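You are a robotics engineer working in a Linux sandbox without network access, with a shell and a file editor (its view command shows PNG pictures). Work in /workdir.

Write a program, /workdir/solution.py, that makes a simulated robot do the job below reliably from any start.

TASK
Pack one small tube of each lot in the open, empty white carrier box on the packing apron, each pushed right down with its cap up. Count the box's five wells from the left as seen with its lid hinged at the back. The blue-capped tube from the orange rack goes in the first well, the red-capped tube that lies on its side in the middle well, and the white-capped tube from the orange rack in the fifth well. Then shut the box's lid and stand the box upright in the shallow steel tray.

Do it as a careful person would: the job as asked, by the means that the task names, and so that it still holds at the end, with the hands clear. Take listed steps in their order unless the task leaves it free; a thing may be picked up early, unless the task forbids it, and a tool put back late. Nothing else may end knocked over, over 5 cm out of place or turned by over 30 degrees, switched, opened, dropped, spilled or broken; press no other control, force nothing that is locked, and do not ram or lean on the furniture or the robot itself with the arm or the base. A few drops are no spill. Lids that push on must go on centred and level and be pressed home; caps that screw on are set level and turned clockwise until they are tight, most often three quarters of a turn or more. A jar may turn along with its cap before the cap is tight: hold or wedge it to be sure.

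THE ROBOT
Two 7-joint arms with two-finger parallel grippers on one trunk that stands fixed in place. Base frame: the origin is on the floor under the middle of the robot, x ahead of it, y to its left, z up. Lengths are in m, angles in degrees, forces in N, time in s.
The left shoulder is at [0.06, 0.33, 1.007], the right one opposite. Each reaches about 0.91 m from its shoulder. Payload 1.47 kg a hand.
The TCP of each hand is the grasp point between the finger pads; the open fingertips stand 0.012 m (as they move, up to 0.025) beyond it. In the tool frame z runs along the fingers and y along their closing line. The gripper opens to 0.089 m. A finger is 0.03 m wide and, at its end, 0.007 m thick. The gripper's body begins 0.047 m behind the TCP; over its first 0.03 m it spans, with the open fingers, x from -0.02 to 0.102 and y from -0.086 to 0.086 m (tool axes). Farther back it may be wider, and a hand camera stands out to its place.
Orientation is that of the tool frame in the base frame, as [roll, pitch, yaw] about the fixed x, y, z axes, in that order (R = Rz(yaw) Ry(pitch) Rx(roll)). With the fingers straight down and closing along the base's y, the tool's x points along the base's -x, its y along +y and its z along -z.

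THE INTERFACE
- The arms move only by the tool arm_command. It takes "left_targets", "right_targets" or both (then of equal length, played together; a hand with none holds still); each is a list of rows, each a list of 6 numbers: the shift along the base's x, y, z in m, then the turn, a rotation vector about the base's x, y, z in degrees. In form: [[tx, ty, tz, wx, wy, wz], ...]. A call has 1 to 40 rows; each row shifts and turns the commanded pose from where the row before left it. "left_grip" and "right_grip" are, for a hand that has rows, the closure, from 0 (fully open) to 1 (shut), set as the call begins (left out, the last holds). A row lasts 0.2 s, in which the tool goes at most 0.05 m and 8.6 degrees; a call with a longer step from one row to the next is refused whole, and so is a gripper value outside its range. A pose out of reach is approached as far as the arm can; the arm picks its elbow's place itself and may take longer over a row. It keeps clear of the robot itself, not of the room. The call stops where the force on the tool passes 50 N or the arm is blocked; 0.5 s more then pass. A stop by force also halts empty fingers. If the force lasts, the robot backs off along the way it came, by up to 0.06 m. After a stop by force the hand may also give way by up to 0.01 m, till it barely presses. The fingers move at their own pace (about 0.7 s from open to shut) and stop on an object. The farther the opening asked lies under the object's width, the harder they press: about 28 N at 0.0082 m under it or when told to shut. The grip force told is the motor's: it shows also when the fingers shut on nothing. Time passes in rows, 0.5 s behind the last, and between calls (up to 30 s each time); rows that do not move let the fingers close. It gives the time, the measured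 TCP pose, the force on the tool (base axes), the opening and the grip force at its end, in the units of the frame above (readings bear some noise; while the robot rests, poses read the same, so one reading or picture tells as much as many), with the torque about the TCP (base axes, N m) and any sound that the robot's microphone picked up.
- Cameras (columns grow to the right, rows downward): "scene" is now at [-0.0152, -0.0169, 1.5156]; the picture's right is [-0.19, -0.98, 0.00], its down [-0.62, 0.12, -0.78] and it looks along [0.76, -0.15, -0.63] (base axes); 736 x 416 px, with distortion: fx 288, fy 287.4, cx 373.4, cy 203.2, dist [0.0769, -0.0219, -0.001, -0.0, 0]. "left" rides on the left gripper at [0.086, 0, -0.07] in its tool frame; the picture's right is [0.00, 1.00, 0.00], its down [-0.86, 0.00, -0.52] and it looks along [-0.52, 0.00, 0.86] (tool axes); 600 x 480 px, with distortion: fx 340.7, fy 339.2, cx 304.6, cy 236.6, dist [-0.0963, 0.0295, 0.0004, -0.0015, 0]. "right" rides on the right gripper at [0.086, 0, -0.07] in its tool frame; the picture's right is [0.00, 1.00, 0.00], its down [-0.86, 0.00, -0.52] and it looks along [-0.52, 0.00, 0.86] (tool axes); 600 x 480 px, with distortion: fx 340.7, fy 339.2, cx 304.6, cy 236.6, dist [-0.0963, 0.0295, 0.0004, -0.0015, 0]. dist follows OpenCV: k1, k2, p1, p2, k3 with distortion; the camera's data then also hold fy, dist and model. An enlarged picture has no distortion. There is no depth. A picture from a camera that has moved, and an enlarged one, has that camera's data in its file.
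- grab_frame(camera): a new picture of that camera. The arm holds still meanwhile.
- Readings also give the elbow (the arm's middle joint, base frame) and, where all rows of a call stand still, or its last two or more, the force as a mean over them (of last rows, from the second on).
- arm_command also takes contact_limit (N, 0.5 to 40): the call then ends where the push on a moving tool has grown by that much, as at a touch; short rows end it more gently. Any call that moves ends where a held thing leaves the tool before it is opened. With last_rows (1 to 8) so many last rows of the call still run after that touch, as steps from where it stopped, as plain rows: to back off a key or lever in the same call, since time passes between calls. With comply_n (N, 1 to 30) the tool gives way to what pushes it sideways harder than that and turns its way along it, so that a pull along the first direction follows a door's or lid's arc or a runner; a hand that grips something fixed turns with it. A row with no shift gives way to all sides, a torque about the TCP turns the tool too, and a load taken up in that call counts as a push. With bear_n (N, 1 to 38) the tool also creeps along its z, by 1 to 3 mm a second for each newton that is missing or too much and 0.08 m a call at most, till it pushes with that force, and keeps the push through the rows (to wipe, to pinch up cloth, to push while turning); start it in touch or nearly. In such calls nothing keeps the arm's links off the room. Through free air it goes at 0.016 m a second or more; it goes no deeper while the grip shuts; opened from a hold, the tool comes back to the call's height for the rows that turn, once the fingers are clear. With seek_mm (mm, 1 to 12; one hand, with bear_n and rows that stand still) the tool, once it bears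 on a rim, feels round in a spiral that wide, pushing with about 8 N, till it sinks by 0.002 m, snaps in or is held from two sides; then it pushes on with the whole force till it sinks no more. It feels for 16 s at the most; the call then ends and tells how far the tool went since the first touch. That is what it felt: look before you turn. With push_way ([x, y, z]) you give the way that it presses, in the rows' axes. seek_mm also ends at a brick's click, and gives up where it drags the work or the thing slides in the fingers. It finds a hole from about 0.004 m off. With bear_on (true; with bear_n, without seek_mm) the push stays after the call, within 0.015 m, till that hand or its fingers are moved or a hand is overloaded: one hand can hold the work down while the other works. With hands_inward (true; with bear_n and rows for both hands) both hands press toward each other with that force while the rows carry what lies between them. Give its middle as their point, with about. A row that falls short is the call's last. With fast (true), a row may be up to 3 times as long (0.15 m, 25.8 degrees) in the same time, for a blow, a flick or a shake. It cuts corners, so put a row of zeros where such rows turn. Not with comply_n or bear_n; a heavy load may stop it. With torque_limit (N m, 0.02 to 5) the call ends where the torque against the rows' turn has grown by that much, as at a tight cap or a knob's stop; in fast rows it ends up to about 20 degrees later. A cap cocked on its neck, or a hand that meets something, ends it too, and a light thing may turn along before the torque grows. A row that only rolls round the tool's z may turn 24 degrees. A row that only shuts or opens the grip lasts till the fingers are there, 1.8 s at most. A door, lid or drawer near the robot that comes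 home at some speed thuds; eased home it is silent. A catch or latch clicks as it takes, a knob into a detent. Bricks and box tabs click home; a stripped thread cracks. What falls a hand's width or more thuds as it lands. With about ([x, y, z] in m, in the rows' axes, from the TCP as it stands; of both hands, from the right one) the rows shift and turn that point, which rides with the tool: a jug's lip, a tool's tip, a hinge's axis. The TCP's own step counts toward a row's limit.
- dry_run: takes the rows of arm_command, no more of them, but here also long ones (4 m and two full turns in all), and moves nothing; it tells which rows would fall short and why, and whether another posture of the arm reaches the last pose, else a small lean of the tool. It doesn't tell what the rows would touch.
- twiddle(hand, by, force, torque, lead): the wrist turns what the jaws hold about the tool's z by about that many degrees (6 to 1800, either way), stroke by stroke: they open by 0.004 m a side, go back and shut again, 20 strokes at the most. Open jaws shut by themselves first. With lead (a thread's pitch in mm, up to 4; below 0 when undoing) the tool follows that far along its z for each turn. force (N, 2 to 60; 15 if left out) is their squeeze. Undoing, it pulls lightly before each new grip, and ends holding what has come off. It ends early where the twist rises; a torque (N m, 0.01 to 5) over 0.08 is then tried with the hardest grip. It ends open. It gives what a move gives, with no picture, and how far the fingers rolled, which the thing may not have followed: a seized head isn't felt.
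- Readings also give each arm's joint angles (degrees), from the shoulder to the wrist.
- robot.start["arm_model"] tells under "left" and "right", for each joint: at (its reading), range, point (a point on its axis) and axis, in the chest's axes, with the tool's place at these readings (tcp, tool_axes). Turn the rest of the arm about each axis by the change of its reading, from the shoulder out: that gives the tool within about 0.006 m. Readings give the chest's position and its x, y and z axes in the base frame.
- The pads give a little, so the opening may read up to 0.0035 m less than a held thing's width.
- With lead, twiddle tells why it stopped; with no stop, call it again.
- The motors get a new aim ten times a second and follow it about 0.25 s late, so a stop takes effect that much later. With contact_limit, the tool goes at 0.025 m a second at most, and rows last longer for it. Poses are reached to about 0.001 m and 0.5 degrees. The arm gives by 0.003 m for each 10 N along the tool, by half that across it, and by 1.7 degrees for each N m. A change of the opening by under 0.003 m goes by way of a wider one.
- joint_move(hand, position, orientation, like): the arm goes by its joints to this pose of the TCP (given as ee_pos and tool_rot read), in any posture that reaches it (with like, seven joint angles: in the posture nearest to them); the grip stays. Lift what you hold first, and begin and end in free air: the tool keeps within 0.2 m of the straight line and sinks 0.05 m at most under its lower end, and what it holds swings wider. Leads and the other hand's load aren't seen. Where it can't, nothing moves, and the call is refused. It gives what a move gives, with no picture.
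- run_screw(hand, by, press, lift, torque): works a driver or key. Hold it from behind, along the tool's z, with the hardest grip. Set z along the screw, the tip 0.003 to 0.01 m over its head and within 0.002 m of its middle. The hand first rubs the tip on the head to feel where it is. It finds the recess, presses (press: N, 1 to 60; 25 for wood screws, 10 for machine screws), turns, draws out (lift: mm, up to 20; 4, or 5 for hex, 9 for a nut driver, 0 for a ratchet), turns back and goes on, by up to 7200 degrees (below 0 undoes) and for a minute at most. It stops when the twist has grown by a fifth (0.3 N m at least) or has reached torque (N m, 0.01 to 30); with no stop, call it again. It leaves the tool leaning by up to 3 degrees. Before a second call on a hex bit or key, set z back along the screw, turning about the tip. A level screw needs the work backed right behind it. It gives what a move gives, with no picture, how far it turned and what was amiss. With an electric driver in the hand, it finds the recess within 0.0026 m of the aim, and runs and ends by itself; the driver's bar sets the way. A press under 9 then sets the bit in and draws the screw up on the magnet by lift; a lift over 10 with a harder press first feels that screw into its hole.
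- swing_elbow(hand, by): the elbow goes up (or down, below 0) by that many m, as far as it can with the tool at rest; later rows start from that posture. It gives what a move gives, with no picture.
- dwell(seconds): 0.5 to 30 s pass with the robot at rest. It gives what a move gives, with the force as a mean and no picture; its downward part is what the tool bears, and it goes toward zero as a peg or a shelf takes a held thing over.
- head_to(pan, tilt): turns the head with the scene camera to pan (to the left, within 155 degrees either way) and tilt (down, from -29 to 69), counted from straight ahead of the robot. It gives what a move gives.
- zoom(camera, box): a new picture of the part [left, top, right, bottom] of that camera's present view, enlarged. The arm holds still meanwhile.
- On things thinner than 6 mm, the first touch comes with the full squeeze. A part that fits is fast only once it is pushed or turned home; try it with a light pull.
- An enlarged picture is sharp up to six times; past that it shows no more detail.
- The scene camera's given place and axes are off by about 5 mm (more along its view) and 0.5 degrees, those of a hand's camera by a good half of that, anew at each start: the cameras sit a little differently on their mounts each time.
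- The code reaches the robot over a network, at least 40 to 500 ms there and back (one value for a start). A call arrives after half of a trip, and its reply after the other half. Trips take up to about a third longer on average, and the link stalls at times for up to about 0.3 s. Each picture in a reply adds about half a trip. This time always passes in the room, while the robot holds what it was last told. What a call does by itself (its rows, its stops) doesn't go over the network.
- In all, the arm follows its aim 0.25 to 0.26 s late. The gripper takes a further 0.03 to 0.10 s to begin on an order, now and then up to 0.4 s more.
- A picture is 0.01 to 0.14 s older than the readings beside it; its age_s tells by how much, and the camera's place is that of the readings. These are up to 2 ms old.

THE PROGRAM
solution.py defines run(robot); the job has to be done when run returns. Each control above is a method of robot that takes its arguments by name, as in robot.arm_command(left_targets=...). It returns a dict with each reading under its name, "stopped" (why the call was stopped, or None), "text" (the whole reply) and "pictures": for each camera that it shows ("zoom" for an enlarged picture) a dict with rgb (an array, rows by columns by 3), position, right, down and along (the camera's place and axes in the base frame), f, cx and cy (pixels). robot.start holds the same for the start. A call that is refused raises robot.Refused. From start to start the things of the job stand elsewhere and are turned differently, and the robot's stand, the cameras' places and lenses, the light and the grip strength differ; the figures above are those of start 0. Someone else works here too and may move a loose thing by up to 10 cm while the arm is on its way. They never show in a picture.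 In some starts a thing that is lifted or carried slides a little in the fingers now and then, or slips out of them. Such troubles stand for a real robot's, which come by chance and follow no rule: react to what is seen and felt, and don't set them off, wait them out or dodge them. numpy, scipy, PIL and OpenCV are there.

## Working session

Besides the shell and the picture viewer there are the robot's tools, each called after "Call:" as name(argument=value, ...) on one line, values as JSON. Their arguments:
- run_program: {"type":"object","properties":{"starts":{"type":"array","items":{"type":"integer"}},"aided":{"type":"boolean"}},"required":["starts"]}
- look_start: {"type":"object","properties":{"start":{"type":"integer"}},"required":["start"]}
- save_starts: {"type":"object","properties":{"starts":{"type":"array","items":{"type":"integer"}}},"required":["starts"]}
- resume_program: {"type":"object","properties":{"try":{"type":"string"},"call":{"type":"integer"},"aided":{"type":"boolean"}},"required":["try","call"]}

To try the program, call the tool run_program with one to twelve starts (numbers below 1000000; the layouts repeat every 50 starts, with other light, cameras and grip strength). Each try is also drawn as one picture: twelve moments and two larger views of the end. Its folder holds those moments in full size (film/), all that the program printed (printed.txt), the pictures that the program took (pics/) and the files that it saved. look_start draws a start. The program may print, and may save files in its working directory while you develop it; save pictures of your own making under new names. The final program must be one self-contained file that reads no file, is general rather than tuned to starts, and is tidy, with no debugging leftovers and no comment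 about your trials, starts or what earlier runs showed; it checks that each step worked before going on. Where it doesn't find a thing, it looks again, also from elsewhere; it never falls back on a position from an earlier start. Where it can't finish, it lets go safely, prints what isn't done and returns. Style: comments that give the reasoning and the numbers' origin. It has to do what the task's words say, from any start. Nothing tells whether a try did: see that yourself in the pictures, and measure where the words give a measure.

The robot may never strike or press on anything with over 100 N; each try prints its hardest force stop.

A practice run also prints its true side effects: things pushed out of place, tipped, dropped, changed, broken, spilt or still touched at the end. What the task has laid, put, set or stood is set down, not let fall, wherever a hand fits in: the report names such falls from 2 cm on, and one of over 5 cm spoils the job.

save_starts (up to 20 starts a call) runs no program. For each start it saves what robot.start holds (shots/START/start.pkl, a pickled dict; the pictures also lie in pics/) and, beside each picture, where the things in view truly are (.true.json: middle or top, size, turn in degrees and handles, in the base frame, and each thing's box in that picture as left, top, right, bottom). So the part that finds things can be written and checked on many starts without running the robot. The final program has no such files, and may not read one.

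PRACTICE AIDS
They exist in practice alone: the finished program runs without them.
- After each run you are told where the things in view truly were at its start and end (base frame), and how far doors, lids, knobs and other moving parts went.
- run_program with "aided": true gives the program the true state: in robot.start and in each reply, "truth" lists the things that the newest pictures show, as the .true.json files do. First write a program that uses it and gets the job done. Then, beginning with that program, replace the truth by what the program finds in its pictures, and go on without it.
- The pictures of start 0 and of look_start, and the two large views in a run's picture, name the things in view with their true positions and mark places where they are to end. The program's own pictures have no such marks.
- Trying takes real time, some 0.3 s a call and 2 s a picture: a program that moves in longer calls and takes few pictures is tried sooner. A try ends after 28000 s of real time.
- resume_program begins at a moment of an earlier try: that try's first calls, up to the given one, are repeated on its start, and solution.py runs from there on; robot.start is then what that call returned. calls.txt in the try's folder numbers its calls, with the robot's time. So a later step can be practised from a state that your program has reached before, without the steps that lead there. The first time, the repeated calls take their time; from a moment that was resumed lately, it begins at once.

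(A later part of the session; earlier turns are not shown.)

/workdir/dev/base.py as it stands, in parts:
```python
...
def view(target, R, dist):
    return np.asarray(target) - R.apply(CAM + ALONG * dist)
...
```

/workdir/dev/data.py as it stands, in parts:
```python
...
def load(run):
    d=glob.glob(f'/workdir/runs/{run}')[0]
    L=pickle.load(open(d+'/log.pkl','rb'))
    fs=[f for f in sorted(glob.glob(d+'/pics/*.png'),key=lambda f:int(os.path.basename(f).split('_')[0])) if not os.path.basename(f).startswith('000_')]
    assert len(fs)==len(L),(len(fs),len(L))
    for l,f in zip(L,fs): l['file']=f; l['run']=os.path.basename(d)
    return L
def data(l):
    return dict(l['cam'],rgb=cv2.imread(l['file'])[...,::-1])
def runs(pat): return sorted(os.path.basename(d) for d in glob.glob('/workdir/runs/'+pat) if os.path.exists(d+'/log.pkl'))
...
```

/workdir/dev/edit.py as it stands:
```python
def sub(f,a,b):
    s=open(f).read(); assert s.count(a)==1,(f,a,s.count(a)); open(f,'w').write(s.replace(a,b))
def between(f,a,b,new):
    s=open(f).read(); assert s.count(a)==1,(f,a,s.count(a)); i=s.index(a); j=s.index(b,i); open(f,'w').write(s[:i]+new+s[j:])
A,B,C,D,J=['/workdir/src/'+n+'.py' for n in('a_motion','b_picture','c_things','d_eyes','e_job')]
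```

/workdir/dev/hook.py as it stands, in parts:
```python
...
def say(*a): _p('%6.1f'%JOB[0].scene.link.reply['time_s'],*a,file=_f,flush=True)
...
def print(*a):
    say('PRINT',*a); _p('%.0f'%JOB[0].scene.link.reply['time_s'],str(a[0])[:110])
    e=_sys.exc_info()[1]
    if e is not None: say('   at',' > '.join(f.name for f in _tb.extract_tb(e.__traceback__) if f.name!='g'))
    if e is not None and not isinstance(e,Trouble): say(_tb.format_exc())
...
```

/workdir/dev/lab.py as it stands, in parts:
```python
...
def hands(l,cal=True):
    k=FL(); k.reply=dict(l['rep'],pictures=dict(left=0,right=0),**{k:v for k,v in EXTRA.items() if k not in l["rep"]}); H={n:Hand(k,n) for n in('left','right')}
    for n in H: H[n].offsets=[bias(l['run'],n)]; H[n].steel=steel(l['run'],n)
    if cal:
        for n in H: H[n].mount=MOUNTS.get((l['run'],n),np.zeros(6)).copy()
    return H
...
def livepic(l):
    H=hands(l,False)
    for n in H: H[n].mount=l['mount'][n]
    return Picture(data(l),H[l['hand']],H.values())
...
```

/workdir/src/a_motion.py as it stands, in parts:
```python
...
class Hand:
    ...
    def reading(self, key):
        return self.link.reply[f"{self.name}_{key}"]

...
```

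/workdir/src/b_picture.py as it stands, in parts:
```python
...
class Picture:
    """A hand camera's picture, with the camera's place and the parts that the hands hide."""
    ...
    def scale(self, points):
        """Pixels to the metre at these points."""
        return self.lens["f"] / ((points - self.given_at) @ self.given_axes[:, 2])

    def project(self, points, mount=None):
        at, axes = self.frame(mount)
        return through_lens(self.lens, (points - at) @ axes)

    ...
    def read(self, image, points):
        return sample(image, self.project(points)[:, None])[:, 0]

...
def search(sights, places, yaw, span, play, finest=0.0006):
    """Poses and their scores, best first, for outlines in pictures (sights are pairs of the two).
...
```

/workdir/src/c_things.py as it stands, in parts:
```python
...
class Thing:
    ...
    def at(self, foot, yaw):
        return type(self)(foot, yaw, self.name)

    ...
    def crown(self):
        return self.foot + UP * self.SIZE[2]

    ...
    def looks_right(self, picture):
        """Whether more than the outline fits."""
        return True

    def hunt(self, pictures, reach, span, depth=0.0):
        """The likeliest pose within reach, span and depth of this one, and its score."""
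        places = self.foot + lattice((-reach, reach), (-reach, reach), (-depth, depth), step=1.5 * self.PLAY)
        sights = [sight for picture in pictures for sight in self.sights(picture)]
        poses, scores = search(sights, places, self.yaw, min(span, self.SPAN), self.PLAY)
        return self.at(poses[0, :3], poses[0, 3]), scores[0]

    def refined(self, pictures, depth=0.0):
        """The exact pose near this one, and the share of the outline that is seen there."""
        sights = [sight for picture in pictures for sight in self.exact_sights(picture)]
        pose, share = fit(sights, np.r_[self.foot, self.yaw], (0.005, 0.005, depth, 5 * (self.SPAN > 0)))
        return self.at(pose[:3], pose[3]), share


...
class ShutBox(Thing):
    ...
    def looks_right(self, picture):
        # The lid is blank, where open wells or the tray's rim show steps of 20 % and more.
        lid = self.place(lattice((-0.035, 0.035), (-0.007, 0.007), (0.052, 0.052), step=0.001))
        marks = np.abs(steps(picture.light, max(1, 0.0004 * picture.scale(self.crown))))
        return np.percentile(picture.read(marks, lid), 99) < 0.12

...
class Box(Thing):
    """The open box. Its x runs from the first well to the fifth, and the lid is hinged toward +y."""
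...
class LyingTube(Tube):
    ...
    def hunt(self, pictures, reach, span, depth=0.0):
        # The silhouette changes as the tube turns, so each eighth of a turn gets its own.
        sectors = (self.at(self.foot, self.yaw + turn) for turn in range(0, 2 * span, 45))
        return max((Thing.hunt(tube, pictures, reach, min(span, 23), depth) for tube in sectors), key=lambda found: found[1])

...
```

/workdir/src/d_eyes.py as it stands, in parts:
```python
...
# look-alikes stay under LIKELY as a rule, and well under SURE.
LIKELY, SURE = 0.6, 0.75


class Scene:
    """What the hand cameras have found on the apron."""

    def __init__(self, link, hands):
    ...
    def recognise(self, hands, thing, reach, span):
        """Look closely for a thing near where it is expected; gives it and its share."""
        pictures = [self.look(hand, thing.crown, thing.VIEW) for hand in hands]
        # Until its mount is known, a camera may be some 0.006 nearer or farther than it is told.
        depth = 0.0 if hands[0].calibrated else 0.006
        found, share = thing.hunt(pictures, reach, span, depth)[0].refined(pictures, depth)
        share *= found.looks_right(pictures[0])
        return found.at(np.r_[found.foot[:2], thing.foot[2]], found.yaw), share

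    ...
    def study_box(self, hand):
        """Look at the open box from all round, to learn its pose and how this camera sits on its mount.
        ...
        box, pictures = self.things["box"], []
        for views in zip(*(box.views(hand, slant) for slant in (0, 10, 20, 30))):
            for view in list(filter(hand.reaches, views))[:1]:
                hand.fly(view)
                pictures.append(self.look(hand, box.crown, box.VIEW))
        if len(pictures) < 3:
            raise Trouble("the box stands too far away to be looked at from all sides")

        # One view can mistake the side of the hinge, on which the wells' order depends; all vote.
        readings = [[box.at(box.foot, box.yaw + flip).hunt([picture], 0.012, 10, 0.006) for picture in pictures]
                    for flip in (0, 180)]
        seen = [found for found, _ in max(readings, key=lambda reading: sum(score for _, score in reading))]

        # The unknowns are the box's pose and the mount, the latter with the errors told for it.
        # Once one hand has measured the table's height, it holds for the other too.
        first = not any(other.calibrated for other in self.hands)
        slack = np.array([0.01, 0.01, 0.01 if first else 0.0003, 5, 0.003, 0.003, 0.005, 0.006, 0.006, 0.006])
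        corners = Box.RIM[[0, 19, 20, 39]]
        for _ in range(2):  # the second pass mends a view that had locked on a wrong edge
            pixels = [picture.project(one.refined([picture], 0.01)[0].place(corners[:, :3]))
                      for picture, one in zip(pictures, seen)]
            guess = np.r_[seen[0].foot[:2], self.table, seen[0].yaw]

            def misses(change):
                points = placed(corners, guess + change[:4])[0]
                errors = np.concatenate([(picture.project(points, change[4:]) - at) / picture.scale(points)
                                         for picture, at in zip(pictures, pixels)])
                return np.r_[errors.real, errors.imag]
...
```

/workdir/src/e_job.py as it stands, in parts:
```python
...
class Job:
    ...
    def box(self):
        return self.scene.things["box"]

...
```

View /tmp/m.png

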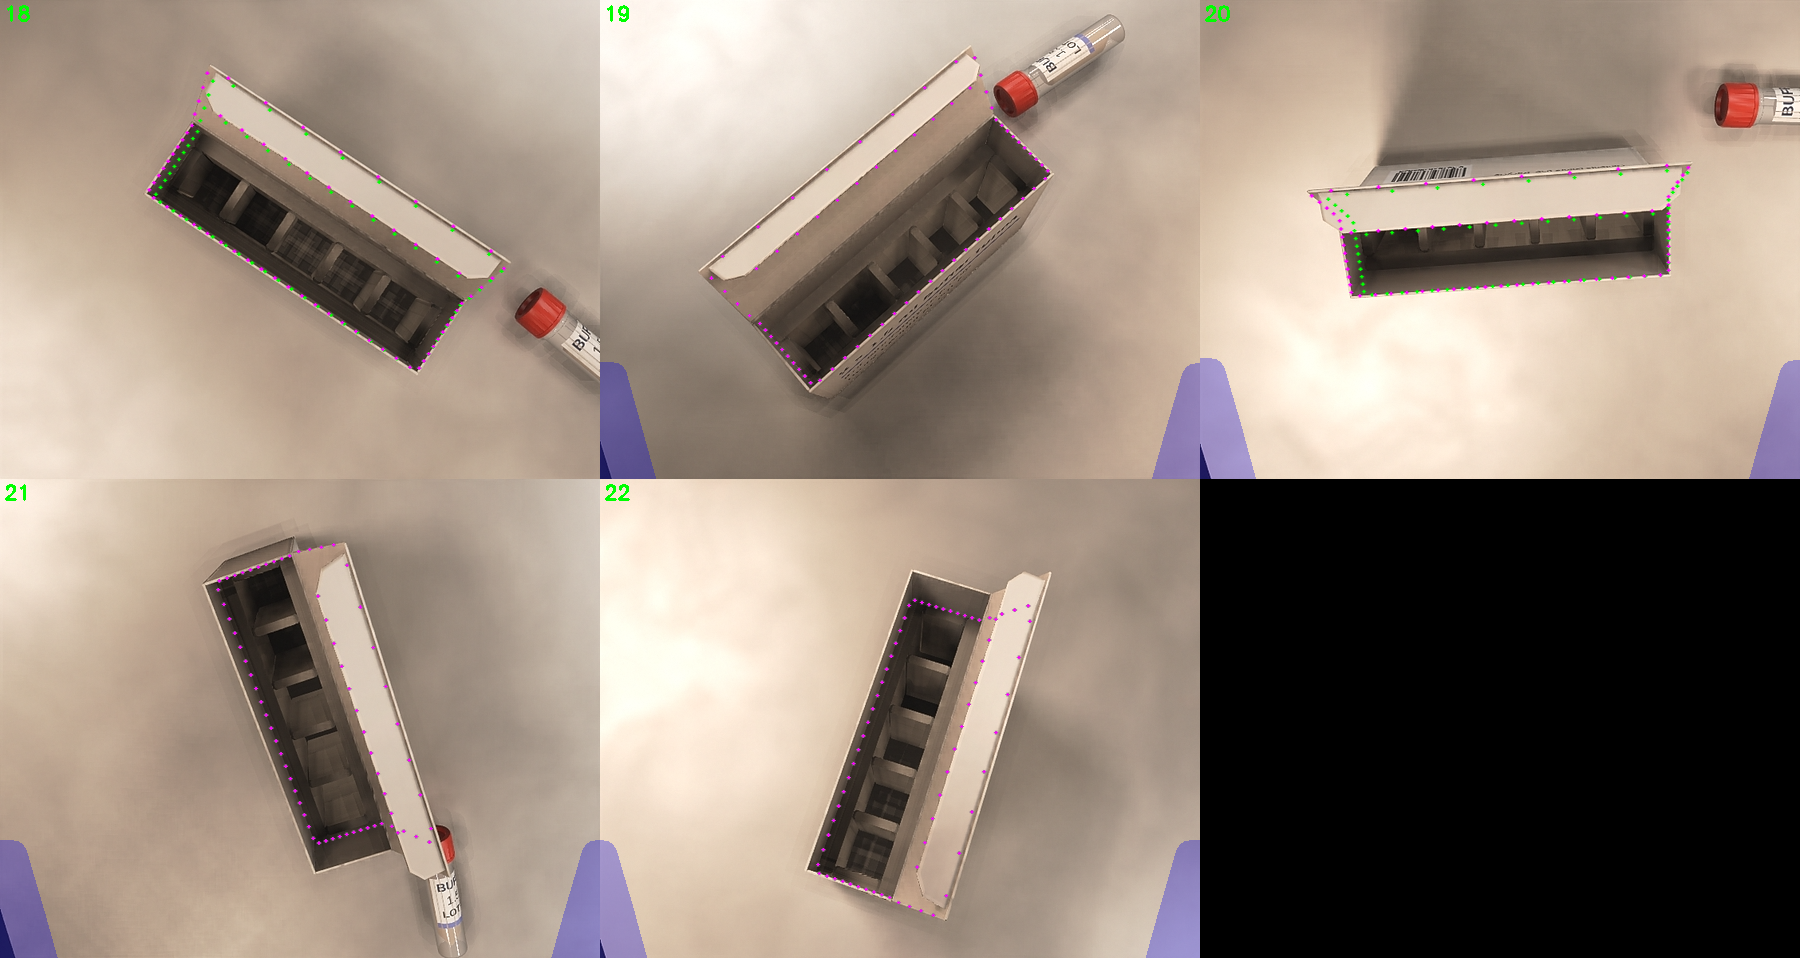

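```bash
cd /workdir; cat > /tmp/e.py <<'E'
exec(open('/workdir/dev/edit.py').read())
between(D,"        # One view can mistake the side of the hinge","        # The unknowns are the box's pose","""        def reading(flip, depth):
            hand.mount = np.r_[0, 0, depth, 0, 0, 0]
            found = [box.at(box.foot, box.yaw + flip).hunt([picture], 0.012, 10) for picture in pictures]
            return sum(score for _, score in found), hand.mount, [one for one, _ in found]

        # One view can mistake the side of the hinge, on which the wells' order depends, or take the
        # ledge inside for a rim that is farther away. So all vote on the side and on the depth.
        readings = (reading(flip, depth) for flip in (0, 180) for depth in np.linspace(-DEPTH, DEPTH, 7))
        _, hand.mount, seen = max(readings, key=lambda reading: reading[0])

""")
sub(D,"LIKELY, SURE = 0.6, 0.75\n","""LIKELY, SURE = 0.6, 0.75

# Until its mount is known, a camera may be this much nearer or farther than it is told: three
# times the error that is to be expected along its view.
DEPTH = 0.012
""")
sub(D,"""        # Until its mount is known, a camera may be some 0.006 nearer or farther than it is told.
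        depth = 0.0 if hands[0].calibrated else 0.006
""","""        depth = 0.0 if hands[0].calibrated else DEPTH
""")
sub(D,"one.refined([picture], 0.01)[0]","one.refined([picture], 0.003)[0]")
E
python3 /tmp/e.py
cat > dev/evs.py <<'E'
exec(open('/workdir/dev/lab.py').read())
exec(compile(open('/workdir/src/d_eyes.py').read(),'d','exec'))
import itertools
def sets(pat):
    for r in runs(pat):
        L=load(r)
        for key,g in itertools.groupby(enumerate(L),lambda x:(x[1]['tag'],x[1]['hand'])):
            g=list(g)
            if key[0].endswith('study_box'): yield r,[l for _,l in g]
def study(ls,extra,first):
    l=ls[0]; H=hands(l,False); hand=H[l['hand']]
    P=[]
    for l in ls:
        Hl=hands(l,False); d=data(l); A=np.column_stack([d['right'],d['down'],d['along']])
        p=Picture(d,Hl[l['hand']],Hl.values()); p.hand=hand
        p.given_at=p.given_at-A@extra
        P.append(p)
    s=Scene(None,list(H.values())); b=ls[0]['things']['box']; s.things={'box':Box(b[1]+np.r_[rng.normal(0,0.002,2),0],b[2],'box')}
    s.table=ls[0]['table']
    for h in H.values(): h.calibrated=(h is not hand and not first)
    it=iter(P); s.look=lambda *a:next(it); hand.fly=lambda *a,**k:None; n=[0]
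    def reaches(v):
        n[0]+=1; return (n[0]-1)//4<len(P)
    hand.reaches=reaches
    s.study_box(hand)
    return s,hand,s.things['box'].refined(P)[1]
rng=np.random.default_rng(int(sys.argv[2]))
for r,ls in sets(sys.argv[1]):
    first=not np.any([m.any() for m in ls[0]['mount'].values()])
    T=ls[-1]['T']['carrier box']; out=''; m0=None
    for k in range(2):
        extra=np.zeros(3) if k==0 else np.r_[rng.normal(0,0.003,2),rng.choice([-1,1])*rng.uniform(0.009,0.013)-m0[2]]
        t=time.time()
        try:
            s,h,share=study(ls,extra,first)
            if k==0: m0=h.mount.copy()
            out+=f" | m {1000*(h.mount[:3]-extra)} e {1000*(s.things['box'].foot[:2]-T['centre'][:2])} T {1000*(s.table-.82):.1f} s {share:.2f} {time.time()-t:.0f}s"
        except Trouble as e:
            out+=' | '+str(e)
            if k==0: m0=np.zeros(6)
    print(r,ls[0]['hand'][0],len(ls),out,flush=True)
E
(python3 dev/evs.py '024_*' 0 > /tmp/a.txt 2>&1 &  python3 dev/evs.py '022_*' 1 > /tmp/b.txt 2>&1; wait); cat /tmp/a.txt /tmp/b.txt
```

```text
Still running in the background as job /tmp/bash_jobs.1000/1296cb9af158 (pid 6670).
```

```bash
cat /tmp/a.txt /tmp/b.txt
```

```text
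024_start0 l 5  | m [-1.64 -1.64 -4.21] e [-0.41 -0.28] T 0.0 s 1.00 27s | m [-1.75 -1.66 -4.16] e [-0.42 -0.29] T -0.0 s 1.00 30s
024_start0 r 5  | m [ 0.03 -1.91 -2.09] e [-0.43 -0.02] T 0.2 s 0.99 27s | m [ 0.1  -1.92 -2.11] e [-0.44 -0.02] T 0.2 s 0.99 28s
024_start10 l 5  | m [0.75 1.1  0.53] e [ 0.19 -0.21] T 0.1 s 0.99 27s | m [0.78 1.08 0.54] e [ 0.19 -0.21] T 0.1 s 0.99 26s
024_start10 r 5  | m [ 1.96 -2.36  3.71] e [ 0.01 -0.65] T 0.1 s 0.99 28s | m [ 1.93 -2.33  3.75] e [ 0.01 -0.66] T 0.1 s 0.99 21s
024_start11 l 5  | m [0.03 0.71 2.72] e [-0.17 -0.27] T 0.1 s 1.00 21s | m [0.04 0.67 2.7 ] e [-0.17 -0.27] T 0.1 s 1.00 25s
024_start11 r 5  | m [-1.2   0.05 -5.56] e [0.23 0.37] T 0.1 s 0.98 21s | m [-1.01 -0.07 -5.6 ] e [0.21 0.37] T 0.1 s 0.98 20s
024_start12 l 5  | m [-0.51 -2.05 -2.89] e [-0.17 -0.24] T 0.1 s 0.98 20s | m [-0.68 -2.23 -2.86] e [-0.18 -0.25] T 0.0 s 0.98 19s
024_start12 r 5  | m [-0.15 -0.43  2.07] e [-0.01  0.23] T 0.1 s 0.99 21s | m [-0.18 -0.48  2.03] e [-0.02  0.24] T 0.1 s 0.99 25s
024_start13 l 5  | m [1.74 0.3  2.18] e [ 0.24 -0.26] T -0.1 s 1.00 20s | m [1.6  0.36 2.16] e [ 0.24 -0.25] T -0.1 s 1.00 25s
024_start13 r 5  | m [-0.85  0.76  3.07] e [0.76 0.17] T -0.1 s 0.99 23s | m [-0.88  0.68  3.12] e [0.76 0.17] T -0.1 s 0.99 24s
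024_start13 r 5  | m [-0.61  0.63  3.03] e [0.7  0.22] T -0.1 s 0.99 23s | m [-0.77  0.65  3.08] e [0.71 0.22] T -0.1 s 0.99 24s
024_start14 l 5  | m [-1.73  0.94  2.4 ] e [0.17 0.04] T -0.1 s 0.99 18s | m [-1.78  0.87  2.44] e [0.17 0.03] T -0.2 s 0.99 20s
022_start0 l 5  | m [-1.65 -1.59 -3.94] e [-0.41 -0.34] T -0.1 s 1.00 28s | m [-1.69 -1.47 -3.92] e [-0.42 -0.34] T -0.2 s 1.00 29s
022_start0 r 5  | m [ 0.65 -0.82 -2.19] e [-0.11  0.03] T -0.2 s 0.98 29s | m [ 0.62 -0.9  -2.15] e [-0.12  0.03] T -0.2 s 0.98 30s
022_start0 r 5  | m [-0.44 -1.1  -1.98] e [-0.43  0.28] T -0.2 s 0.98 27s | m [-0.41 -0.97 -2.05] e [-0.43  0.28] T -0.2 s 0.98 23s
022_start1 l 5  | m [-2.45 -2.54 -7.66] e [-0.02  0.27] T 0.1 s 1.00 24s | m [-2.14 -2.55 -7.64] e [-0.02  0.27] T 0.1 s 1.00 20s
022_start1 r 5  | m [-1.01  0.1   3.09] e [-0.15  0.1 ] T 0.2 s 0.99 26s | m [-0.97 -0.08  3.07] e [-0.16  0.1 ] T 0.2 s 0.99 31s
022_start3 l 5  | m [-0.76 -2.27  0.66] e [0.48 0.1 ] T -0.2 s 0.99 21s | m [-0.65 -2.25  0.63] e [0.49 0.1 ] T -0.2 s 0.99 20s
022_start3 r 5  | m [ 0.47 -1.17  3.78] e [ 0.33 -0.21] T -0.1 s 0.98 19s | m [ 0.5  -1.25  3.81] e [ 0.34 -0.21] T -0.1 s 0.98 21s
022_start4 l 5  | m [ 0.43 -2.48 -1.29] e [ 0.07 -0.27] T -0.1 s 1.00 21s | m [ 0.57 -2.89 -1.71] e [ 0.08 -0.29] T 0.3 s 0.99 20s
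022_start4 r 5  | m [ 0.66 -1.25 -0.39] e [ 0.41 -0.29] T -0.1 s 0.99 26s | m [ 0.72 -1.16 -0.42] e [ 0.41 -0.29] T -0.1 s 0.99 25s
022_start6 l 5  | m [ 2.9   0.72 -4.02] e [-0.24 -0.39] T -0.2 s 0.98 19s | m [ 2.75  0.75 -4.  ] e [-0.24 -0.4 ] T -0.2 s 0.98 25s
022_start6 r 5  | m [-0.8   1.94 -0.45] e [-0.31 -0.57] T 0.0 s 0.99 23s | m [-0.65  1.96 -0.43] e [-0.31 -0.56] T 0.0 s 0.99 22s
022_start8 l 5  | m [-0.26  1.45  3.36] e [-0.09 -0.27] T 0.0 s 0.96 18s | m [-0.34  1.51  3.35] e [-0.09 -0.26] T 0.0 s 0.96 19s
```

```bash
tail -n 6 /tmp/a.txt; tail -n 1 /tmp/b.txt; cd /workdir; cat > /tmp/o.py <<'E'
exec(open('/workdir/dev/lab.py').read())
for r in runs('02[24]_*'):
    if r=='024_start14': continue
    L=load(r)
    for k,l in enumerate(L):
        if not l['mount'][l['hand']].any(): continue
        if 'survey' in l['tag'] and 'recognise' in l['tag'] or l['tag'].startswith('stand_in_tray') :
            p=livepic(l)
            for K,n in((Rack,'tube rack'),(Tray,'steel tray')):
                T=l['T'][n]; t=K(np.r_[T['centre'][:2],0.82],T['yaw'],n)
                c=p.project(t.crown[None])[0]
                if abs(c-(300+240j))>90 or not 0.8<600/p.scale(t.crown)/K.VIEW<1.25: continue
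                f0,s0=t.hunt([p],0.012,10)[0].refined([p])
                f1,s1=t.refined([p],0.006)
                print(r,k,l['tag'][-28:],K.__name__,'dist %.3f'%(p.lens['f']/p.scale(t.crown)),'s0 %.2f s1 %.2f'%(s0,s1),'dz %.1f'%(1000*(f1.foot[2]-t.foot[2])),'e0',1000*(f0.foot-t.foot)[:2],'e1',1000*(f1.foot-t.foot)[:2])
E
python3 /tmp/o.py
```

```text
024_start14 l 5  | m [-1.73  0.94  2.4 ] e [0.17 0.04] T -0.1 s 0.99 18s | m [-1.78  0.87  2.44] e [0.17 0.03] T -0.2 s 0.99 20s
024_start14 r 5  | m [-1.01 -2.05 10.22] e [-0.02  0.24] T 0.2 s 0.98 19s | m [-0.96 -1.91 10.31] e [-0.01  0.25] T 0.2 s 0.98 19s
024_start3 l 5  | m [-1.31 -1.37  0.28] e [0.49 0.05] T 0.3 s 1.00 17s | m [-1.36 -1.45  0.31] e [0.49 0.05] T 0.3 s 1.00 16s
024_start3 r 5  | m [ 0.75 -1.01  3.73] e [0.67 0.53] T 0.3 s 0.98 18s | m [ 0.69 -0.82  3.71] e [0.67 0.53] T 0.3 s 0.98 18s
024_start9 l 5  | m [ 1.46 -0.16  0.47] e [ 0.04 -0.11] T -0.1 s 0.98 19s | m [ 1.53 -0.29  0.51] e [ 0.03 -0.1 ] T -0.2 s 0.98 18s
024_start9 r 5  | m [ 0.85 -1.01 -0.04] e [ 0.17 -0.29] T -0.1 s 0.99 19s | m [ 0.85 -0.91 -0.03] e [ 0.18 -0.29] T -0.1 s 0.99 20s
022_start8 r 5  | m [-0.39 -3.58 -4.61] e [-0.12  0.36] T -0.3 s 0.98 19s | m [-0.37 -3.57 -4.64] e [-0.13  0.36] T -0.3 s 0.98 18s
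022_start0 38 survey/recognise Rack dist 0.404 s0 0.80 s1 0.38 dz -1.8 e0 [-3.86  1.35] e1 [ 0. -0.]
022_start0 39 survey/recognise Tray dist 0.394 s0 1.00 s1 1.00 dz 0.1 e0 [-1.02 -0.26] e1 [0.55 0.41]
022_start0 61 survey/recognise Rack dist 0.404 s0 0.82 s1 0.39 dz -1.9 e0 [-4.05  1.25] e1 [-0.   -0.25]
022_start0 62 survey/recognise Tray dist 0.394 s0 1.00 s1 1.00 dz 0.4 e0 [-1.11 -1.28] e1 [ 0.28 -0.51]
022_start0 115 survey/recognise Rack dist 0.403 s0 0.80 s1 0.39 dz -1.9 e0 [-4.25  1.  ] e1 [-0.   -0.05]
022_start0 116 survey/recognise Tray dist 0.394 s0 1.00 s1 0.95 dz -4.7 e0 [-0.94 -1.22] e1 [ 2.31 -2.77]
022_start0 169 survey/recognise Rack dist 0.403 s0 0.89 s1 0.38 dz -1.8 e0 [-3.9   1.19] e1 [-0.   -0.21]
022_start0 170 survey/recognise Tray dist 0.395 s0 1.00 s1 0.98 dz -4.3 e0 [-0.88 -1.33] e1 [ 2.15 -2.72]
022_start0 223 survey/recognise Rack dist 0.404 s0 0.88 s1 0.38 dz -1.6 e0 [-3.93  1.01] e1 [-0.   -0.28]
022_start0 224 survey/recognise Tray dist 0.394 s0 1.00 s1 1.00 dz 0.2 e0 [-1.35 -1.38] e1 [ 0.11 -0.69]
022_start0 277 survey/recognise Rack dist 0.403 s0 0.88 s1 0.39 dz -1.6 e0 [-3.72  0.92] e1 [-0.   -0.28]
022_start0 278 survey/recognise Tray dist 0.394 s0 1.00 s1 1.00 dz 0.4 e0 [-1.23 -1.48] e1 [ 0.2 -0.7]
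022_start0 331 survey/recognise Rack dist 0.403 s0 0.86 s1 0.57 dz -2.0 e0 [-2.68 -1.53] e1 [-0.31 -1.05]
022_start0 332 survey/recognise Tray dist 0.394 s0 1.00 s1 1.00 dz 0.4 e0 [-1.09 -1.5 ] e1 [ 0.29 -0.75]
022_start1 51 nd_in_tray/confirm/recognise Tray dist 0.254 s0 0.71 s1 0.89 dz -1.6 e0 [-0.55  0.58] e1 [0.54 0.04]
022_start1 53 _tray/move/confirm/recognise Tray dist 0.175 s0 0.71 s1 0.82 dz -2.0 e0 [-0.56 -0.14] e1 [ 0.06 -0.27]
022_start1 55 nd_in_tray/confirm/recognise Tray dist 0.254 s0 0.80 s1 0.86 dz -1.5 e0 [-0.87  0.15] e1 [0.5  0.07]
022_start3 53 survey/recognise Rack dist 0.404 s0 0.80 s1 1.00 dz 1.1 e0 [-0.26  0.51] e1 [-1.12  1.24]
022_start3 54 survey/recognise Tray dist 0.380 s0 0.91 s1 1.00 dz 1.1 e0 [0.24 1.44] e1 [-0.8   0.17]
022_start3 92 survey/recognise Rack dist 0.404 s0 0.91 s1 0.91 dz 1.0 e0 [-0.28  0.65] e1 [-1.04  1.33]
022_start3 93 survey/recognise Tray dist 0.380 s0 0.93 s1 1.00 dz 0.9 e0 [-0.12  0.95] e1 [-0.88 -0.  ]
022_start3 131 survey/recognise Rack dist 0.403 s0 0.84 s1 0.95 dz 1.1 e0 [-0.49  0.46] e1 [-1.14  1.26]
022_start3 132 survey/recognise Tray dist 0.380 s0 0.98 s1 1.00 dz 1.2 e0 [-0.59  0.11] e1 [-0.75 -0.06]
022_start3 170 survey/recognise Rack dist 0.403 s0 0.91 s1 1.00 dz 1.1 e0 [-0.52  0.44] e1 [-1.23  1.19]
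022_start3 171 survey/recognise Tray dist 0.380 s0 0.82 s1 1.00 dz 1.3 e0 [-0.19  0.52] e1 [-0.6   0.06]
022_start3 209 survey/recognise Rack dist 0.403 s0 0.89 s1 0.96 dz 1.1 e0 [-0.04  0.18] e1 [-0.71  0.96]
022_start3 210 survey/recognise Tray dist 0.380 s0 0.91 s1 1.00 dz 1.1 e0 [0.35 1.39] e1 [-0.74  0.11]
022_start3 248 survey/recognise Rack dist 0.403 s0 0.68 s1 0.96 dz 1.4 e0 [-0.62  0.4 ] e1 [-1.4   1.38]
022_start3 249 survey/recognise Rack dist 0.404 s0 0.64 s1 0.62 dz 1.0 e0 [-0.19  0.12] e1 [-0.58 -0.21]
022_start3 250 survey/recognise Rack dist 0.403 s0 0.75 s1 0.95 dz 1.0 e0 [-0.62  0.41] e1 [-1.12  1.14]
022_start3 251 survey/recognise Rack dist 0.403 s0 0.84 s1 0.98 dz 1.2 e0 [-0.55  0.41] e1 [-1.27  1.21]
022_start3 252 survey/recognise Rack dist 0.404 s0 0.66 s1 0.64 dz 0.4 e0 [-0.09  0.04] e1 [ 0.26 -0.1 ]
022_start3 253 survey/recognise Tray dist 0.380 s0 0.91 s1 1.00 dz 1.1 e0 [0.19 1.25] e1 [-0.83  0.06]
022_start3 297 survey/recognise Rack dist 0.404 s0 0.82 s1 0.84 dz 1.3 e0 [-0.23  0.56] e1 [-0.93  1.49]
022_start3 298 survey/recognise Tray dist 0.380 s0 0.77 s1 1.00 dz 1.3 e0 [-0.27  0.92] e1 [-0.97  0.06]
022_start4 57 nd_in_tray/confirm/recognise Tray dist 0.253 s0 0.98 s1 0.75 dz -3.3 e0 [-0.93  0.22] e1 [ 0.24 -0.36]
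022_start4 59 _tray/move/confirm/recognise Tray dist 0.172 s0 0.63 s1 0.88 dz -1.5 e0 [ 0.75 -0.81] e1 [0.08 0.21]
022_start4 61 nd_in_tray/confirm/recognise Tray dist 0.252 s0 0.96 s1 0.59 dz -0.5 e0 [0.77 1.67] e1 [0.1  0.27]
022_start6 49 nd_in_tray/confirm/recognise Tray dist 0.253 s0 1.00 s1 1.00 dz -3.0 e0 [-0.86  0.18] e1 [-0.03 -0.68]
022_start6 51 _tray/move/confirm/recognise Tray dist 0.171 s0 0.87 s1 0.85 dz 0.5 e0 [-0.52  0.35] e1 [-0.54  0.35]
022_start6 53 nd_in_tray/confirm/recognise Tray dist 0.256 s0 1.00 s1 0.75 dz -2.8 e0 [-1.03  0.4 ] e1 [0.03 0.13]
022_start8 50 nd_in_tray/confirm/recognise Tray dist 0.253 s0 0.93 s1 0.75 dz -3.7 e0 [0.54 1.46] e1 [ 0.5  -0.01]
022_start8 52 _tray/move/confirm/recognise Tray dist 0.172 s0 0.63 s1 0.85 dz -2.0 e0 [-0.56 -0.79] e1 [-0.93 -0.21]
022_start8 54 nd_in_tray/confirm/recognise Tray dist 0.254 s0 0.96 s1 0.73 dz -3.1 e0 [0.12 1.78] e1 [0.17 0.06]
024_start0 55 nd_in_tray/confirm/recognise Tray dist 0.253 s0 1.00 s1 1.00 dz 0.5 e0 [-1.49 -0.17] e1 [0.17 0.48]
024_start0 57 _tray/move/confirm/recognise Tray dist 0.176 s0 0.71 s1 0.79 dz -1.5 e0 [-0.36 -0.85] e1 [-0.57 -0.49]
024_start0 59 nd_in_tray/confirm/recognise Tray dist 0.255 s0 0.93 s1 1.00 dz 0.7 e0 [-1.8  -0.39] e1 [-0.16  0.28]
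024_start10 50 nd_in_tray/confirm/recognise Tray dist 0.258 s0 0.95 s1 0.95 dz 0.5 e0 [-0.08  0.6 ] e1 [-0.1   0.62]
024_start10 52 _tray/move/confirm/recognise Tray dist 0.172 s0 0.88 s1 0.88 dz -2.4 e0 [0.68 1.41] e1 [-0.27 -0.78]
024_start10 54 nd_in_tray/confirm/recognise Tray dist 0.252 s0 0.98 s1 1.00 dz 0.7 e0 [0.03 0.75] e1 [-1.03 -0.43]
024_start11 64 nd_in_tray/confirm/recognise Tray dist 0.255 s0 1.00 s1 1.00 dz 0.9 e0 [-0.62  0.  ] e1 [-0.67 -0.03]
024_start11 66 _tray/move/confirm/recognise Tray dist 0.172 s0 0.84 s1 0.87 dz -2.6 e0 [-0.54  1.36] e1 [0.47 0.31]
024_start11 68 nd_in_tray/confirm/recognise Tray dist 0.254 s0 1.00 s1 1.00 dz 0.9 e0 [-0.66  0.24] e1 [-0.7   0.22]
024_start12 55 nd_in_tray/confirm/recognise Tray dist 0.254 s0 0.86 s1 1.00 dz 1.2 e0 [-0.88  0.46] e1 [ 0.77 -0.22]
024_start12 57 _tray/move/confirm/recognise Tray dist 0.174 s0 0.65 s1 0.87 dz -1.6 e0 [ 1.38 -0.12] e1 [-0.51 -0.08]
024_start12 59 nd_in_tray/confirm/recognise Tray dist 0.253 s0 0.64 s1 1.00 dz -2.7 e0 [1.18 0.01] e1 [-0.04 -0.24]
024_start13 27 survey/recognise Rack dist 0.396 s0 0.59 s1 0.95 dz 2.0 e0 [ 0.1  -0.65] e1 [-0.84  0.82]
024_start13 28 survey/recognise Rack dist 0.395 s0 0.91 s1 0.70 dz -0.4 e0 [-1.18 -0.45] e1 [-0.96 -0.33]
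024_start13 29 survey/recognise Tray dist 0.372 s0 0.71 s1 1.00 dz 0.4 e0 [-1.41 -1.57] e1 [0.12 0.95]
024_start13 31 survey/recognise Tray dist 0.372 s0 1.00 s1 1.00 dz 0.6 e0 [-1.57  0.72] e1 [0.09 0.97]
024_start13 77 nd_in_tray/confirm/recognise Tray dist 0.254 s0 1.00 s1 1.00 dz -3.1 e0 [-0.72  0.67] e1 [0.45 0.08]
024_start13 79 _tray/move/confirm/recognise Tray dist 0.172 s0 0.88 s1 0.88 dz -2.1 e0 [-0.16 -0.76] e1 [-0.09 -0.09]
024_start13 81 nd_in_tray/confirm/recognise Tray dist 0.255 s0 0.98 s1 0.96 dz -2.6 e0 [-1.    1.98] e1 [0.18 0.16]
024_start3 76 nd_in_tray/confirm/recognise Tray dist 0.255 s0 0.96 s1 1.00 dz 0.9 e0 [-0.54  0.33] e1 [-0.8   0.05]
024_start3 78 _tray/move/confirm/recognise Tray dist 0.174 s0 0.65 s1 0.87 dz -2.9 e0 [-1.37  0.84] e1 [ 0.19 -0.29]
024_start3 80 nd_in_tray/confirm/recognise Tray dist 0.254 s0 0.91 s1 1.00 dz 0.8 e0 [-0.44  0.47] e1 [-0.7   0.22]
024_start9 60 nd_in_tray/confirm/recognise Tray dist 0.255 s0 0.96 s1 0.93 dz -3.3 e0 [-0.75  0.36] e1 [ 0.4  -0.17]
024_start9 62 _tray/move/confirm/recognise Tray dist 0.174 s0 0.79 s1 0.87 dz -2.6 e0 [-2.29 -0.84] e1 [-0.44 -0.75]
024_start9 64 nd_in_tray/confirm/recognise Tray dist 0.253 s0 0.96 s1 0.79 dz -2.4 e0 [1.09 2.  ] e1 [ 0.27 -0.03]
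```

```bash
cd /workdir; cat > /tmp/o.py <<'E'
exec(open('/workdir/dev/lab.py').read())
import re
TN={'blue':'small tube','red':'red-capped old-lot tube','white':'racked small tube','box':'carrier box','tray':'steel tray','rack':'tube rack'}
rng=np.random.default_rng(0)
for r in runs(sys.argv[1]):
    L=load(r); M=L[-1]['mount']
    for ln in open(f'/workdir/runs/{r}/say.txt'):
        m=re.search(r'#(\d+) survey/recognise (\w+) (\w+) (\[.*?\]) (-?\d+) share (\S+) looks (\w+)',ln)
        if not m: continue
        l=L[int(m[1])]
        if l['mount'][l['hand']].any(): continue
        K=globals()[m[2]]; foot=np.array(eval(m[4])); foot[2]=0.823 if K is StandingTube and foot[0]>0.7 else 0.82
        T=l['T'].get(TN[m[3]]); t=K(foot,float(m[5]),m[3]); out=''
        for dz in (None,-0.011,0.011):
            p=livepic(l)
            if dz: p.given_at=p.given_at-p.given_axes[:,2]*(dz-M[l['hand']][2])
            for depth in (0.006,0.012):
                f,s=t.hunt([p],0.012,180,depth)[0].refined([p],depth); s*=f.looks_right(p)
                out+=f" {s:.2f}/{1000*np.linalg.norm(f.foot[:2]-T['centre'][:2]):.0f}" if T else f" {s:.2f}"
            out+=' |'
        print(r[2:3]+r[9:],m[1],m[2][:5],m[3],m[6],'|',out,flush=True)
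E
(timeout 560 python3 /tmp/o.py '024_start1*' > /tmp/a.txt 2>&1 & timeout 560 python3 /tmp/o.py '022_*' > /tmp/b.txt 2>&1; wait); cat /tmp/a.txt /tmp/b.txt
```

```text
410 2 Rack rack 0.73 |  0.73/7 0.73/7 | 0.73/5 0.64/2 | 0.77/4 0.73/8 |
410 3 Rack rack 0.93 |  0.93/2 0.93/2 | 0.95/2 0.93/2 | 0.91/3 0.93/3 |
410 4 Tray tray 0.79 |  0.79/7 0.71/3 | 1.00/2 1.00/2 | 0.71/4 0.71/4 |
410 5 Box box 0.68 |  0.00/309 0.00/309 | 0.00/308 0.00/308 | 0.00/309 0.00/309 |
410 6 Box box 1.00 |  1.00/1 1.00/1 | 1.00/3 1.00/3 | 1.00/0 1.00/0 |
410 8 Stand blue 1.00 |  1.00/3 1.00/3 | 1.00/2 1.00/1 | 1.00/4 1.00/5 |
410 9 Lying red 0.91 |  0.91/2 0.91/2 | 0.91/3 0.91/3 | 0.91/1 0.91/1 |
410 11 Stand white 0.98 |  0.00/77 0.00/77 | 0.00/78 0.00/77 | 0.00/77 0.00/77 |
410 12 Stand white 0.98 |  0.95/3 0.98/3 | 0.98/1 0.95/1 | 0.95/4 0.95/4 |
411 2 Rack rack 0.71 |  0.71/1 0.71/1 | 0.79/2 0.71/2 | 0.70/10 0.71/2 |
411 3 Rack rack 0.89 |  0.89/4 0.89/4 | 0.89/2 0.89/2 | 0.69/17 0.89/5 |
411 4 Tray tray 0.46 |  0.46/128 0.46/126 | 0.48/130 0.46/128 | 0.48/122 0.48/122 |
411 5 Tray tray 0.25 |  0.27/97 0.32/97 | 0.34/98 0.21/97 | 0.38/93 0.39/93 |
411 6 Tray tray 0.32 |  0.32/188 0.29/185 | 0.29/189 0.29/189 | 0.27/185 0.27/185 |
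411 7 Tray tray 0.34 |  0.34/95 0.34/95 | 0.32/99 0.34/97 | 0.32/94 0.32/94 |
411 8 Tray tray 0.41 |  0.42/130 0.43/133 | 0.41/133 0.39/133 | 0.40/127 0.44/121 |
411 9 Tray tray 0.32 |  0.32/226 0.32/230 | 0.32/224 0.32/224 | 0.32/230 0.32/226 |
411 10 Tray tray 0.20 |  0.21/97 0.34/97 | 0.34/98 0.25/97 | 0.39/93 0.39/93 |
411 11 Tray tray 0.14 |  0.18/205 0.34/204 | 0.32/220 0.32/207 | 0.29/207 0.25/206 |
411 12 Box box 0.97 |  0.95/2 0.97/2 | 0.97/3 0.97/3 | 0.95/3 0.97/3 |
411 14 Stand blue 1.00 |  1.00/1 1.00/2 | 1.00/2 1.00/2 | 1.00/1 1.00/1 |
411 15 Lying red 0.91 |  0.91/4 0.91/4 | 0.93/2 0.91/4 | 0.91/5 0.91/4 |
411 17 Stand white 1.00 |  1.00/1 1.00/1 | 1.00/1 1.00/2 | 1.00/1 1.00/1 |
411 20 Tray tray 0.81 |  0.86/1 1.00/2 | 0.88/3 0.88/2 | 1.00/3 1.00/3 |
412 2 Rack rack 0.68 |  0.68/2 0.68/2 | 0.71/7 0.75/2 | 0.68/4 0.68/4 |
412 3 Rack rack 0.80 |  0.80/2 0.80/2 | 0.80/1 0.80/1 | 0.77/5 0.80/3 |
412 4 Tray tray 1.00 |  1.00/6 1.00/6 | 0.86/11 0.91/1 | 0.98/6 0.98/6 |
412 5 Box box 0.97 |  0.97/2 0.97/2 | 0.97/2 0.97/2 | 0.97/4 0.97/4 |
412 7 Stand blue 1.00 |  1.00/2 1.00/2 | 1.00/1 1.00/1 | 1.00/2 1.00/3 |
412 8 Lying red 0.90 |  0.90/2 0.90/2 | 0.90/1 0.90/1 | 0.90/3 0.90/3 |
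412 10 Stand white 0.86 |  0.00/77 0.00/77 | 0.00/77 0.00/77 | 0.00/76 0.00/77 |
412 11 Stand white 0.95 |  0.95/1 0.95/1 | 0.95/1 0.95/1 | 0.95/2 0.95/2 |
413 2 Rack rack 0.79 |  0.79/5 0.79/5 | 0.79/8 0.79/5 | 0.79/5 0.79/5 |
413 3 Tray tray 1.00 |  1.00/5 0.96/9 | 1.00/3 1.00/3 | 1.00/5 1.00/5 |
413 4 Box box 1.00 |  1.00/4 1.00/4 | 1.00/5 1.00/5 | 1.00/4 1.00/4 |
413 6 Stand blue 1.00 |  1.00/3 1.00/3 | 1.00/4 1.00/4 | 1.00/3 1.00/4 |
413 7 Lying red 0.90 |  0.90/4 0.89/4 | 0.90/4 0.90/4 | 0.91/4 0.89/4 |
413 9 Stand white 0.95 |  0.00/82 0.00/82 | 0.00/82 0.00/82 | 0.00/82 0.00/82 |
413 10 Stand white 1.00 |  1.00/4 1.00/4 | 1.00/4 1.00/4 | 1.00/3 1.00/3 |
414 2 Rack rack 0.71 |  0.91/4 0.91/4 | 0.91/2 0.91/2 | 0.75/1 0.91/5 |
414 3 Rack rack 0.89 |  0.89/4 0.89/4 | 0.89/5 0.89/5 | 0.66/19 0.89/4 |
414 4 Tray tray 1.00 |  1.00/4 1.00/4 | 1.00/2 1.00/2 | 0.80/10 1.00/5 |
414 5 Box box 1.00 |  1.00/2 1.00/2 | 1.00/4 1.00/4 | 1.00/1 1.00/1 |
414 7 Stand blue 1.00 |  1.00/3 1.00/3 | 1.00/1 1.00/1 | 1.00/4 1.00/4 |
414 8 Lying red 0.93 |  0.92/2 0.92/2 | 0.91/4 0.92/5 | 0.94/2 0.94/1 |
414 10 Stand white 1.00 |  1.00/3 1.00/3 | 1.00/1 1.00/1 | 1.00/3 1.00/4 |
20 2 Rack rack 0.96 |  0.96/5 0.96/5 | 0.75/5 0.96/4 | 0.96/7 0.96/7 |
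20 3 Tray tray 1.00 |  1.00/3 0.73/6 | 0.89/3 1.00/3 | 0.73/5 0.73/5 |
20 4 Box box 0.65 |  0.00/225 0.00/222 | 0.00/219 0.00/219 | 0.00/233 0.00/229 |
20 5 Box box 0.90 |  0.90/4 0.90/4 | 0.82/6 0.90/3 | 0.90/5 0.90/5 |
20 7 Stand blue 1.00 |  1.00/4 1.00/4 | 1.00/3 1.00/3 | 1.00/5 1.00/5 |
20 8 Lying red 0.92 |  0.80/5 0.80/5 | 0.80/4 0.80/4 | 0.80/5 0.80/6 |
20 10 Stand white 0.93 |  0.00/77 0.00/77 | 0.00/84 0.00/77 | 0.00/76 0.00/76 |
20 11 Stand white 0.84 |  0.84/3 0.84/2 | 0.84/3 0.84/2 | 0.84/4 0.84/4 |
21 2 Rack rack 0.91 |  0.93/2 0.93/2 | 0.96/2 0.95/2 | 0.91/5 0.95/5 |
21 3 Tray tray 0.65 |  1.00/1 1.00/4 | 0.84/1 1.00/2 | 1.00/3 1.00/3 |
21 4 Tray tray 0.77 |  1.00/1 1.00/4 | 1.00/1 1.00/2 | 1.00/3 1.00/3 |
21 5 Box box 1.00 |  1.00/1 1.00/1 | 1.00/1 1.00/1 | 1.00/4 1.00/4 |
21 7 Stand blue 1.00 |  1.00/2 1.00/2 | 1.00/2 1.00/2 | 1.00/2 1.00/2 |
21 8 Lying red 0.92 |  0.88/2 0.90/2 | 0.89/1 0.89/2 | 0.89/4 0.89/4 |
21 10 Stand white 0.86 |  0.00/76 0.00/76 | 0.00/77 0.00/77 | 0.00/76 0.00/76 |
21 11 Stand white 0.98 |  0.95/2 0.95/2 | 0.93/2 0.95/2 | 0.95/2 0.95/2 |
23 2 Rack rack 0.71 |  0.71/1 0.71/1 | 0.71/2 0.71/2 | 0.71/2 0.71/3 |
23 3 Rack rack 0.68 |  0.64/2 0.64/2 | 0.71/2 0.71/2 | 0.64/4 0.64/3 |
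23 4 Rack rack 0.43 |  0.46/17 0.59/6 | 0.54/8 0.54/8 | 0.59/5 0.59/4 |
23 5 Rack rack 0.46 |  0.57/16 0.52/19 | 0.70/30 0.64/23 | 0.38/34 0.32/36 |
23 6 Rack rack 0.34 |  0.32/60 0.36/58 | 0.34/61 0.32/64 | 0.34/46 0.32/57 |
23 7 Tray tray 0.79 |  0.71/5 0.71/5 | 0.77/3 0.79/1 | 0.71/5 0.80/1 |
23 8 Box box 0.70 |  0.00/256 0.00/256 | 0.00/246 0.00/246 | 0.00/261 0.00/265 |
23 9 Box box 0.62 |  0.00/337 0.00/337 | 0.00/342 0.00/342 | 0.00/336 0.00/336 |
23 10 Box box 1.00 |  1.00/0 1.00/0 | 1.00/2 1.00/2 | 1.00/1 1.00/1 |
23 12 Stand blue 1.00 |  1.00/1 1.00/1 | 1.00/1 1.00/2 | 1.00/2 1.00/2 |
23 13 Lying red 0.93 |  0.81/0 0.81/0 | 0.81/2 0.81/2 | 0.81/2 0.81/2 |
23 15 Stand white 0.89 |  0.00/75 0.00/74 | 0.00/83 0.00/83 | 0.00/74 0.00/74 |
23 16 Stand white 0.84 |  0.84/1 0.84/1 | 0.84/1 0.84/2 | 0.82/2 0.84/2 |
23 19 Rack rack 0.57 |  0.57/16 0.57/16 | 0.62/29 0.57/14 | 0.55/1 0.57/17 |
23 20 Rack rack 0.52 |  0.52/18 0.57/1 | 0.52/15 0.50/12 | 0.57/2 0.57/2 |
23 21 Rack rack 0.52 |  0.52/10 0.54/1 | 0.55/30 0.55/30 | 0.54/2 0.54/3 |
23 22 Rack rack 0.57 |  0.57/16 0.57/16 | 0.62/29 0.57/14 | 0.52/9 0.57/17 |
23 23 Rack rack 0.56 |  0.71/0 0.71/0 | 0.70/1 0.71/1 | 0.54/1 0.55/2 |
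23 26 Rack rack 0.82 |  0.82/1 0.82/1 | 0.77/5 0.77/2 | 0.88/2 0.82/3 |
24 2 Rack rack 0.70 |  0.70/4 0.70/4 | 0.77/8 0.70/3 | 0.75/3 0.70/6 |
24 3 Rack rack 0.93 |  0.91/2 0.91/2 | 0.93/1 0.91/1 | 0.64/3 0.93/3 |
24 4 Tray tray 0.98 |  0.96/2 0.98/2 | 1.00/2 1.00/2 | 0.91/7 1.00/3 |
24 5 Box box 0.95 |  0.95/2 0.95/2 | 0.95/1 0.95/1 | 0.95/3 0.95/3 |
24 7 Stand blue 1.00 |  1.00/1 1.00/1 | 1.00/1 1.00/1 | 1.00/2 1.00/3 |
24 8 Lying red 0.96 |  0.92/1 0.92/1 | 0.87/0 0.89/1 | 0.96/3 0.94/3 |
24 10 Stand white 0.91 |  0.00/78 0.00/78 | 0.00/78 0.00/78 | 0.00/77 0.00/77 |
24 11 Stand white 0.95 |  0.95/1 0.95/1 | 0.93/2 0.95/2 | 0.95/1 0.95/2 |
26 2 Rack rack 0.82 |  0.80/2 0.80/2 | 0.80/3 0.82/3 | 0.66/9 0.80/1 |
26 3 Tray tray 1.00 |  1.00/4 1.00/4 | 1.00/3 0.91/5 | 1.00/3 1.00/3 |
26 4 Box box 0.60 |  0.00/202 0.00/206 | 0.00/197 0.00/202 | 0.00/207 0.00/216 |
26 5 Box box 1.00 |  1.00/2 1.00/2 | 1.00/3 1.00/3 | 1.00/2 1.00/2 |
26 7 Stand blue 1.00 |  1.00/3 1.00/3 | 1.00/5 1.00/5 | 1.00/2 1.00/2 |
26 8 Lying red 0.94 |  0.94/2 0.94/2 | 0.94/3 0.94/3 | 0.94/1 0.94/1 |
26 10 Stand white 0.91 |  0.00/79 0.00/79 | 0.00/79 0.00/78 | 0.00/78 0.00/78 |
26 11 Stand white 0.95 |  0.95/3 0.98/3 | 0.93/4 0.95/5 | 0.95/2 0.95/2 |
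28 2 Rack rack 0.71 |  0.71/3 0.71/3 | 0.77/5 0.71/2 | 0.79/4 0.73/4 |
28 3 Rack rack 0.89 |  0.89/4 0.89/4 | 0.89/3 0.89/3 | 0.89/4 0.89/5 |
28 4 Tray tray 1.00 |  1.00/1 0.87/4 | 0.91/1 1.00/1 | 0.80/5 0.71/5 |
28 5 Box box 1.00 |  1.00/0 1.00/0 | 1.00/2 1.00/3 | 1.00/1 1.00/1 |
28 7 Stand blue 1.00 |  1.00/3 1.00/3 | 1.00/3 1.00/3 | 1.00/4 1.00/5 |
28 8 Lying red 0.93 |  0.92/1 0.92/1 | 0.92/2 0.92/2 | 0.92/1 0.92/1 |
28 10 Stand white 1.00 |  1.00/4 1.00/4 | 1.00/3 1.00/3 | 1.00/5 1.00/5 |
```

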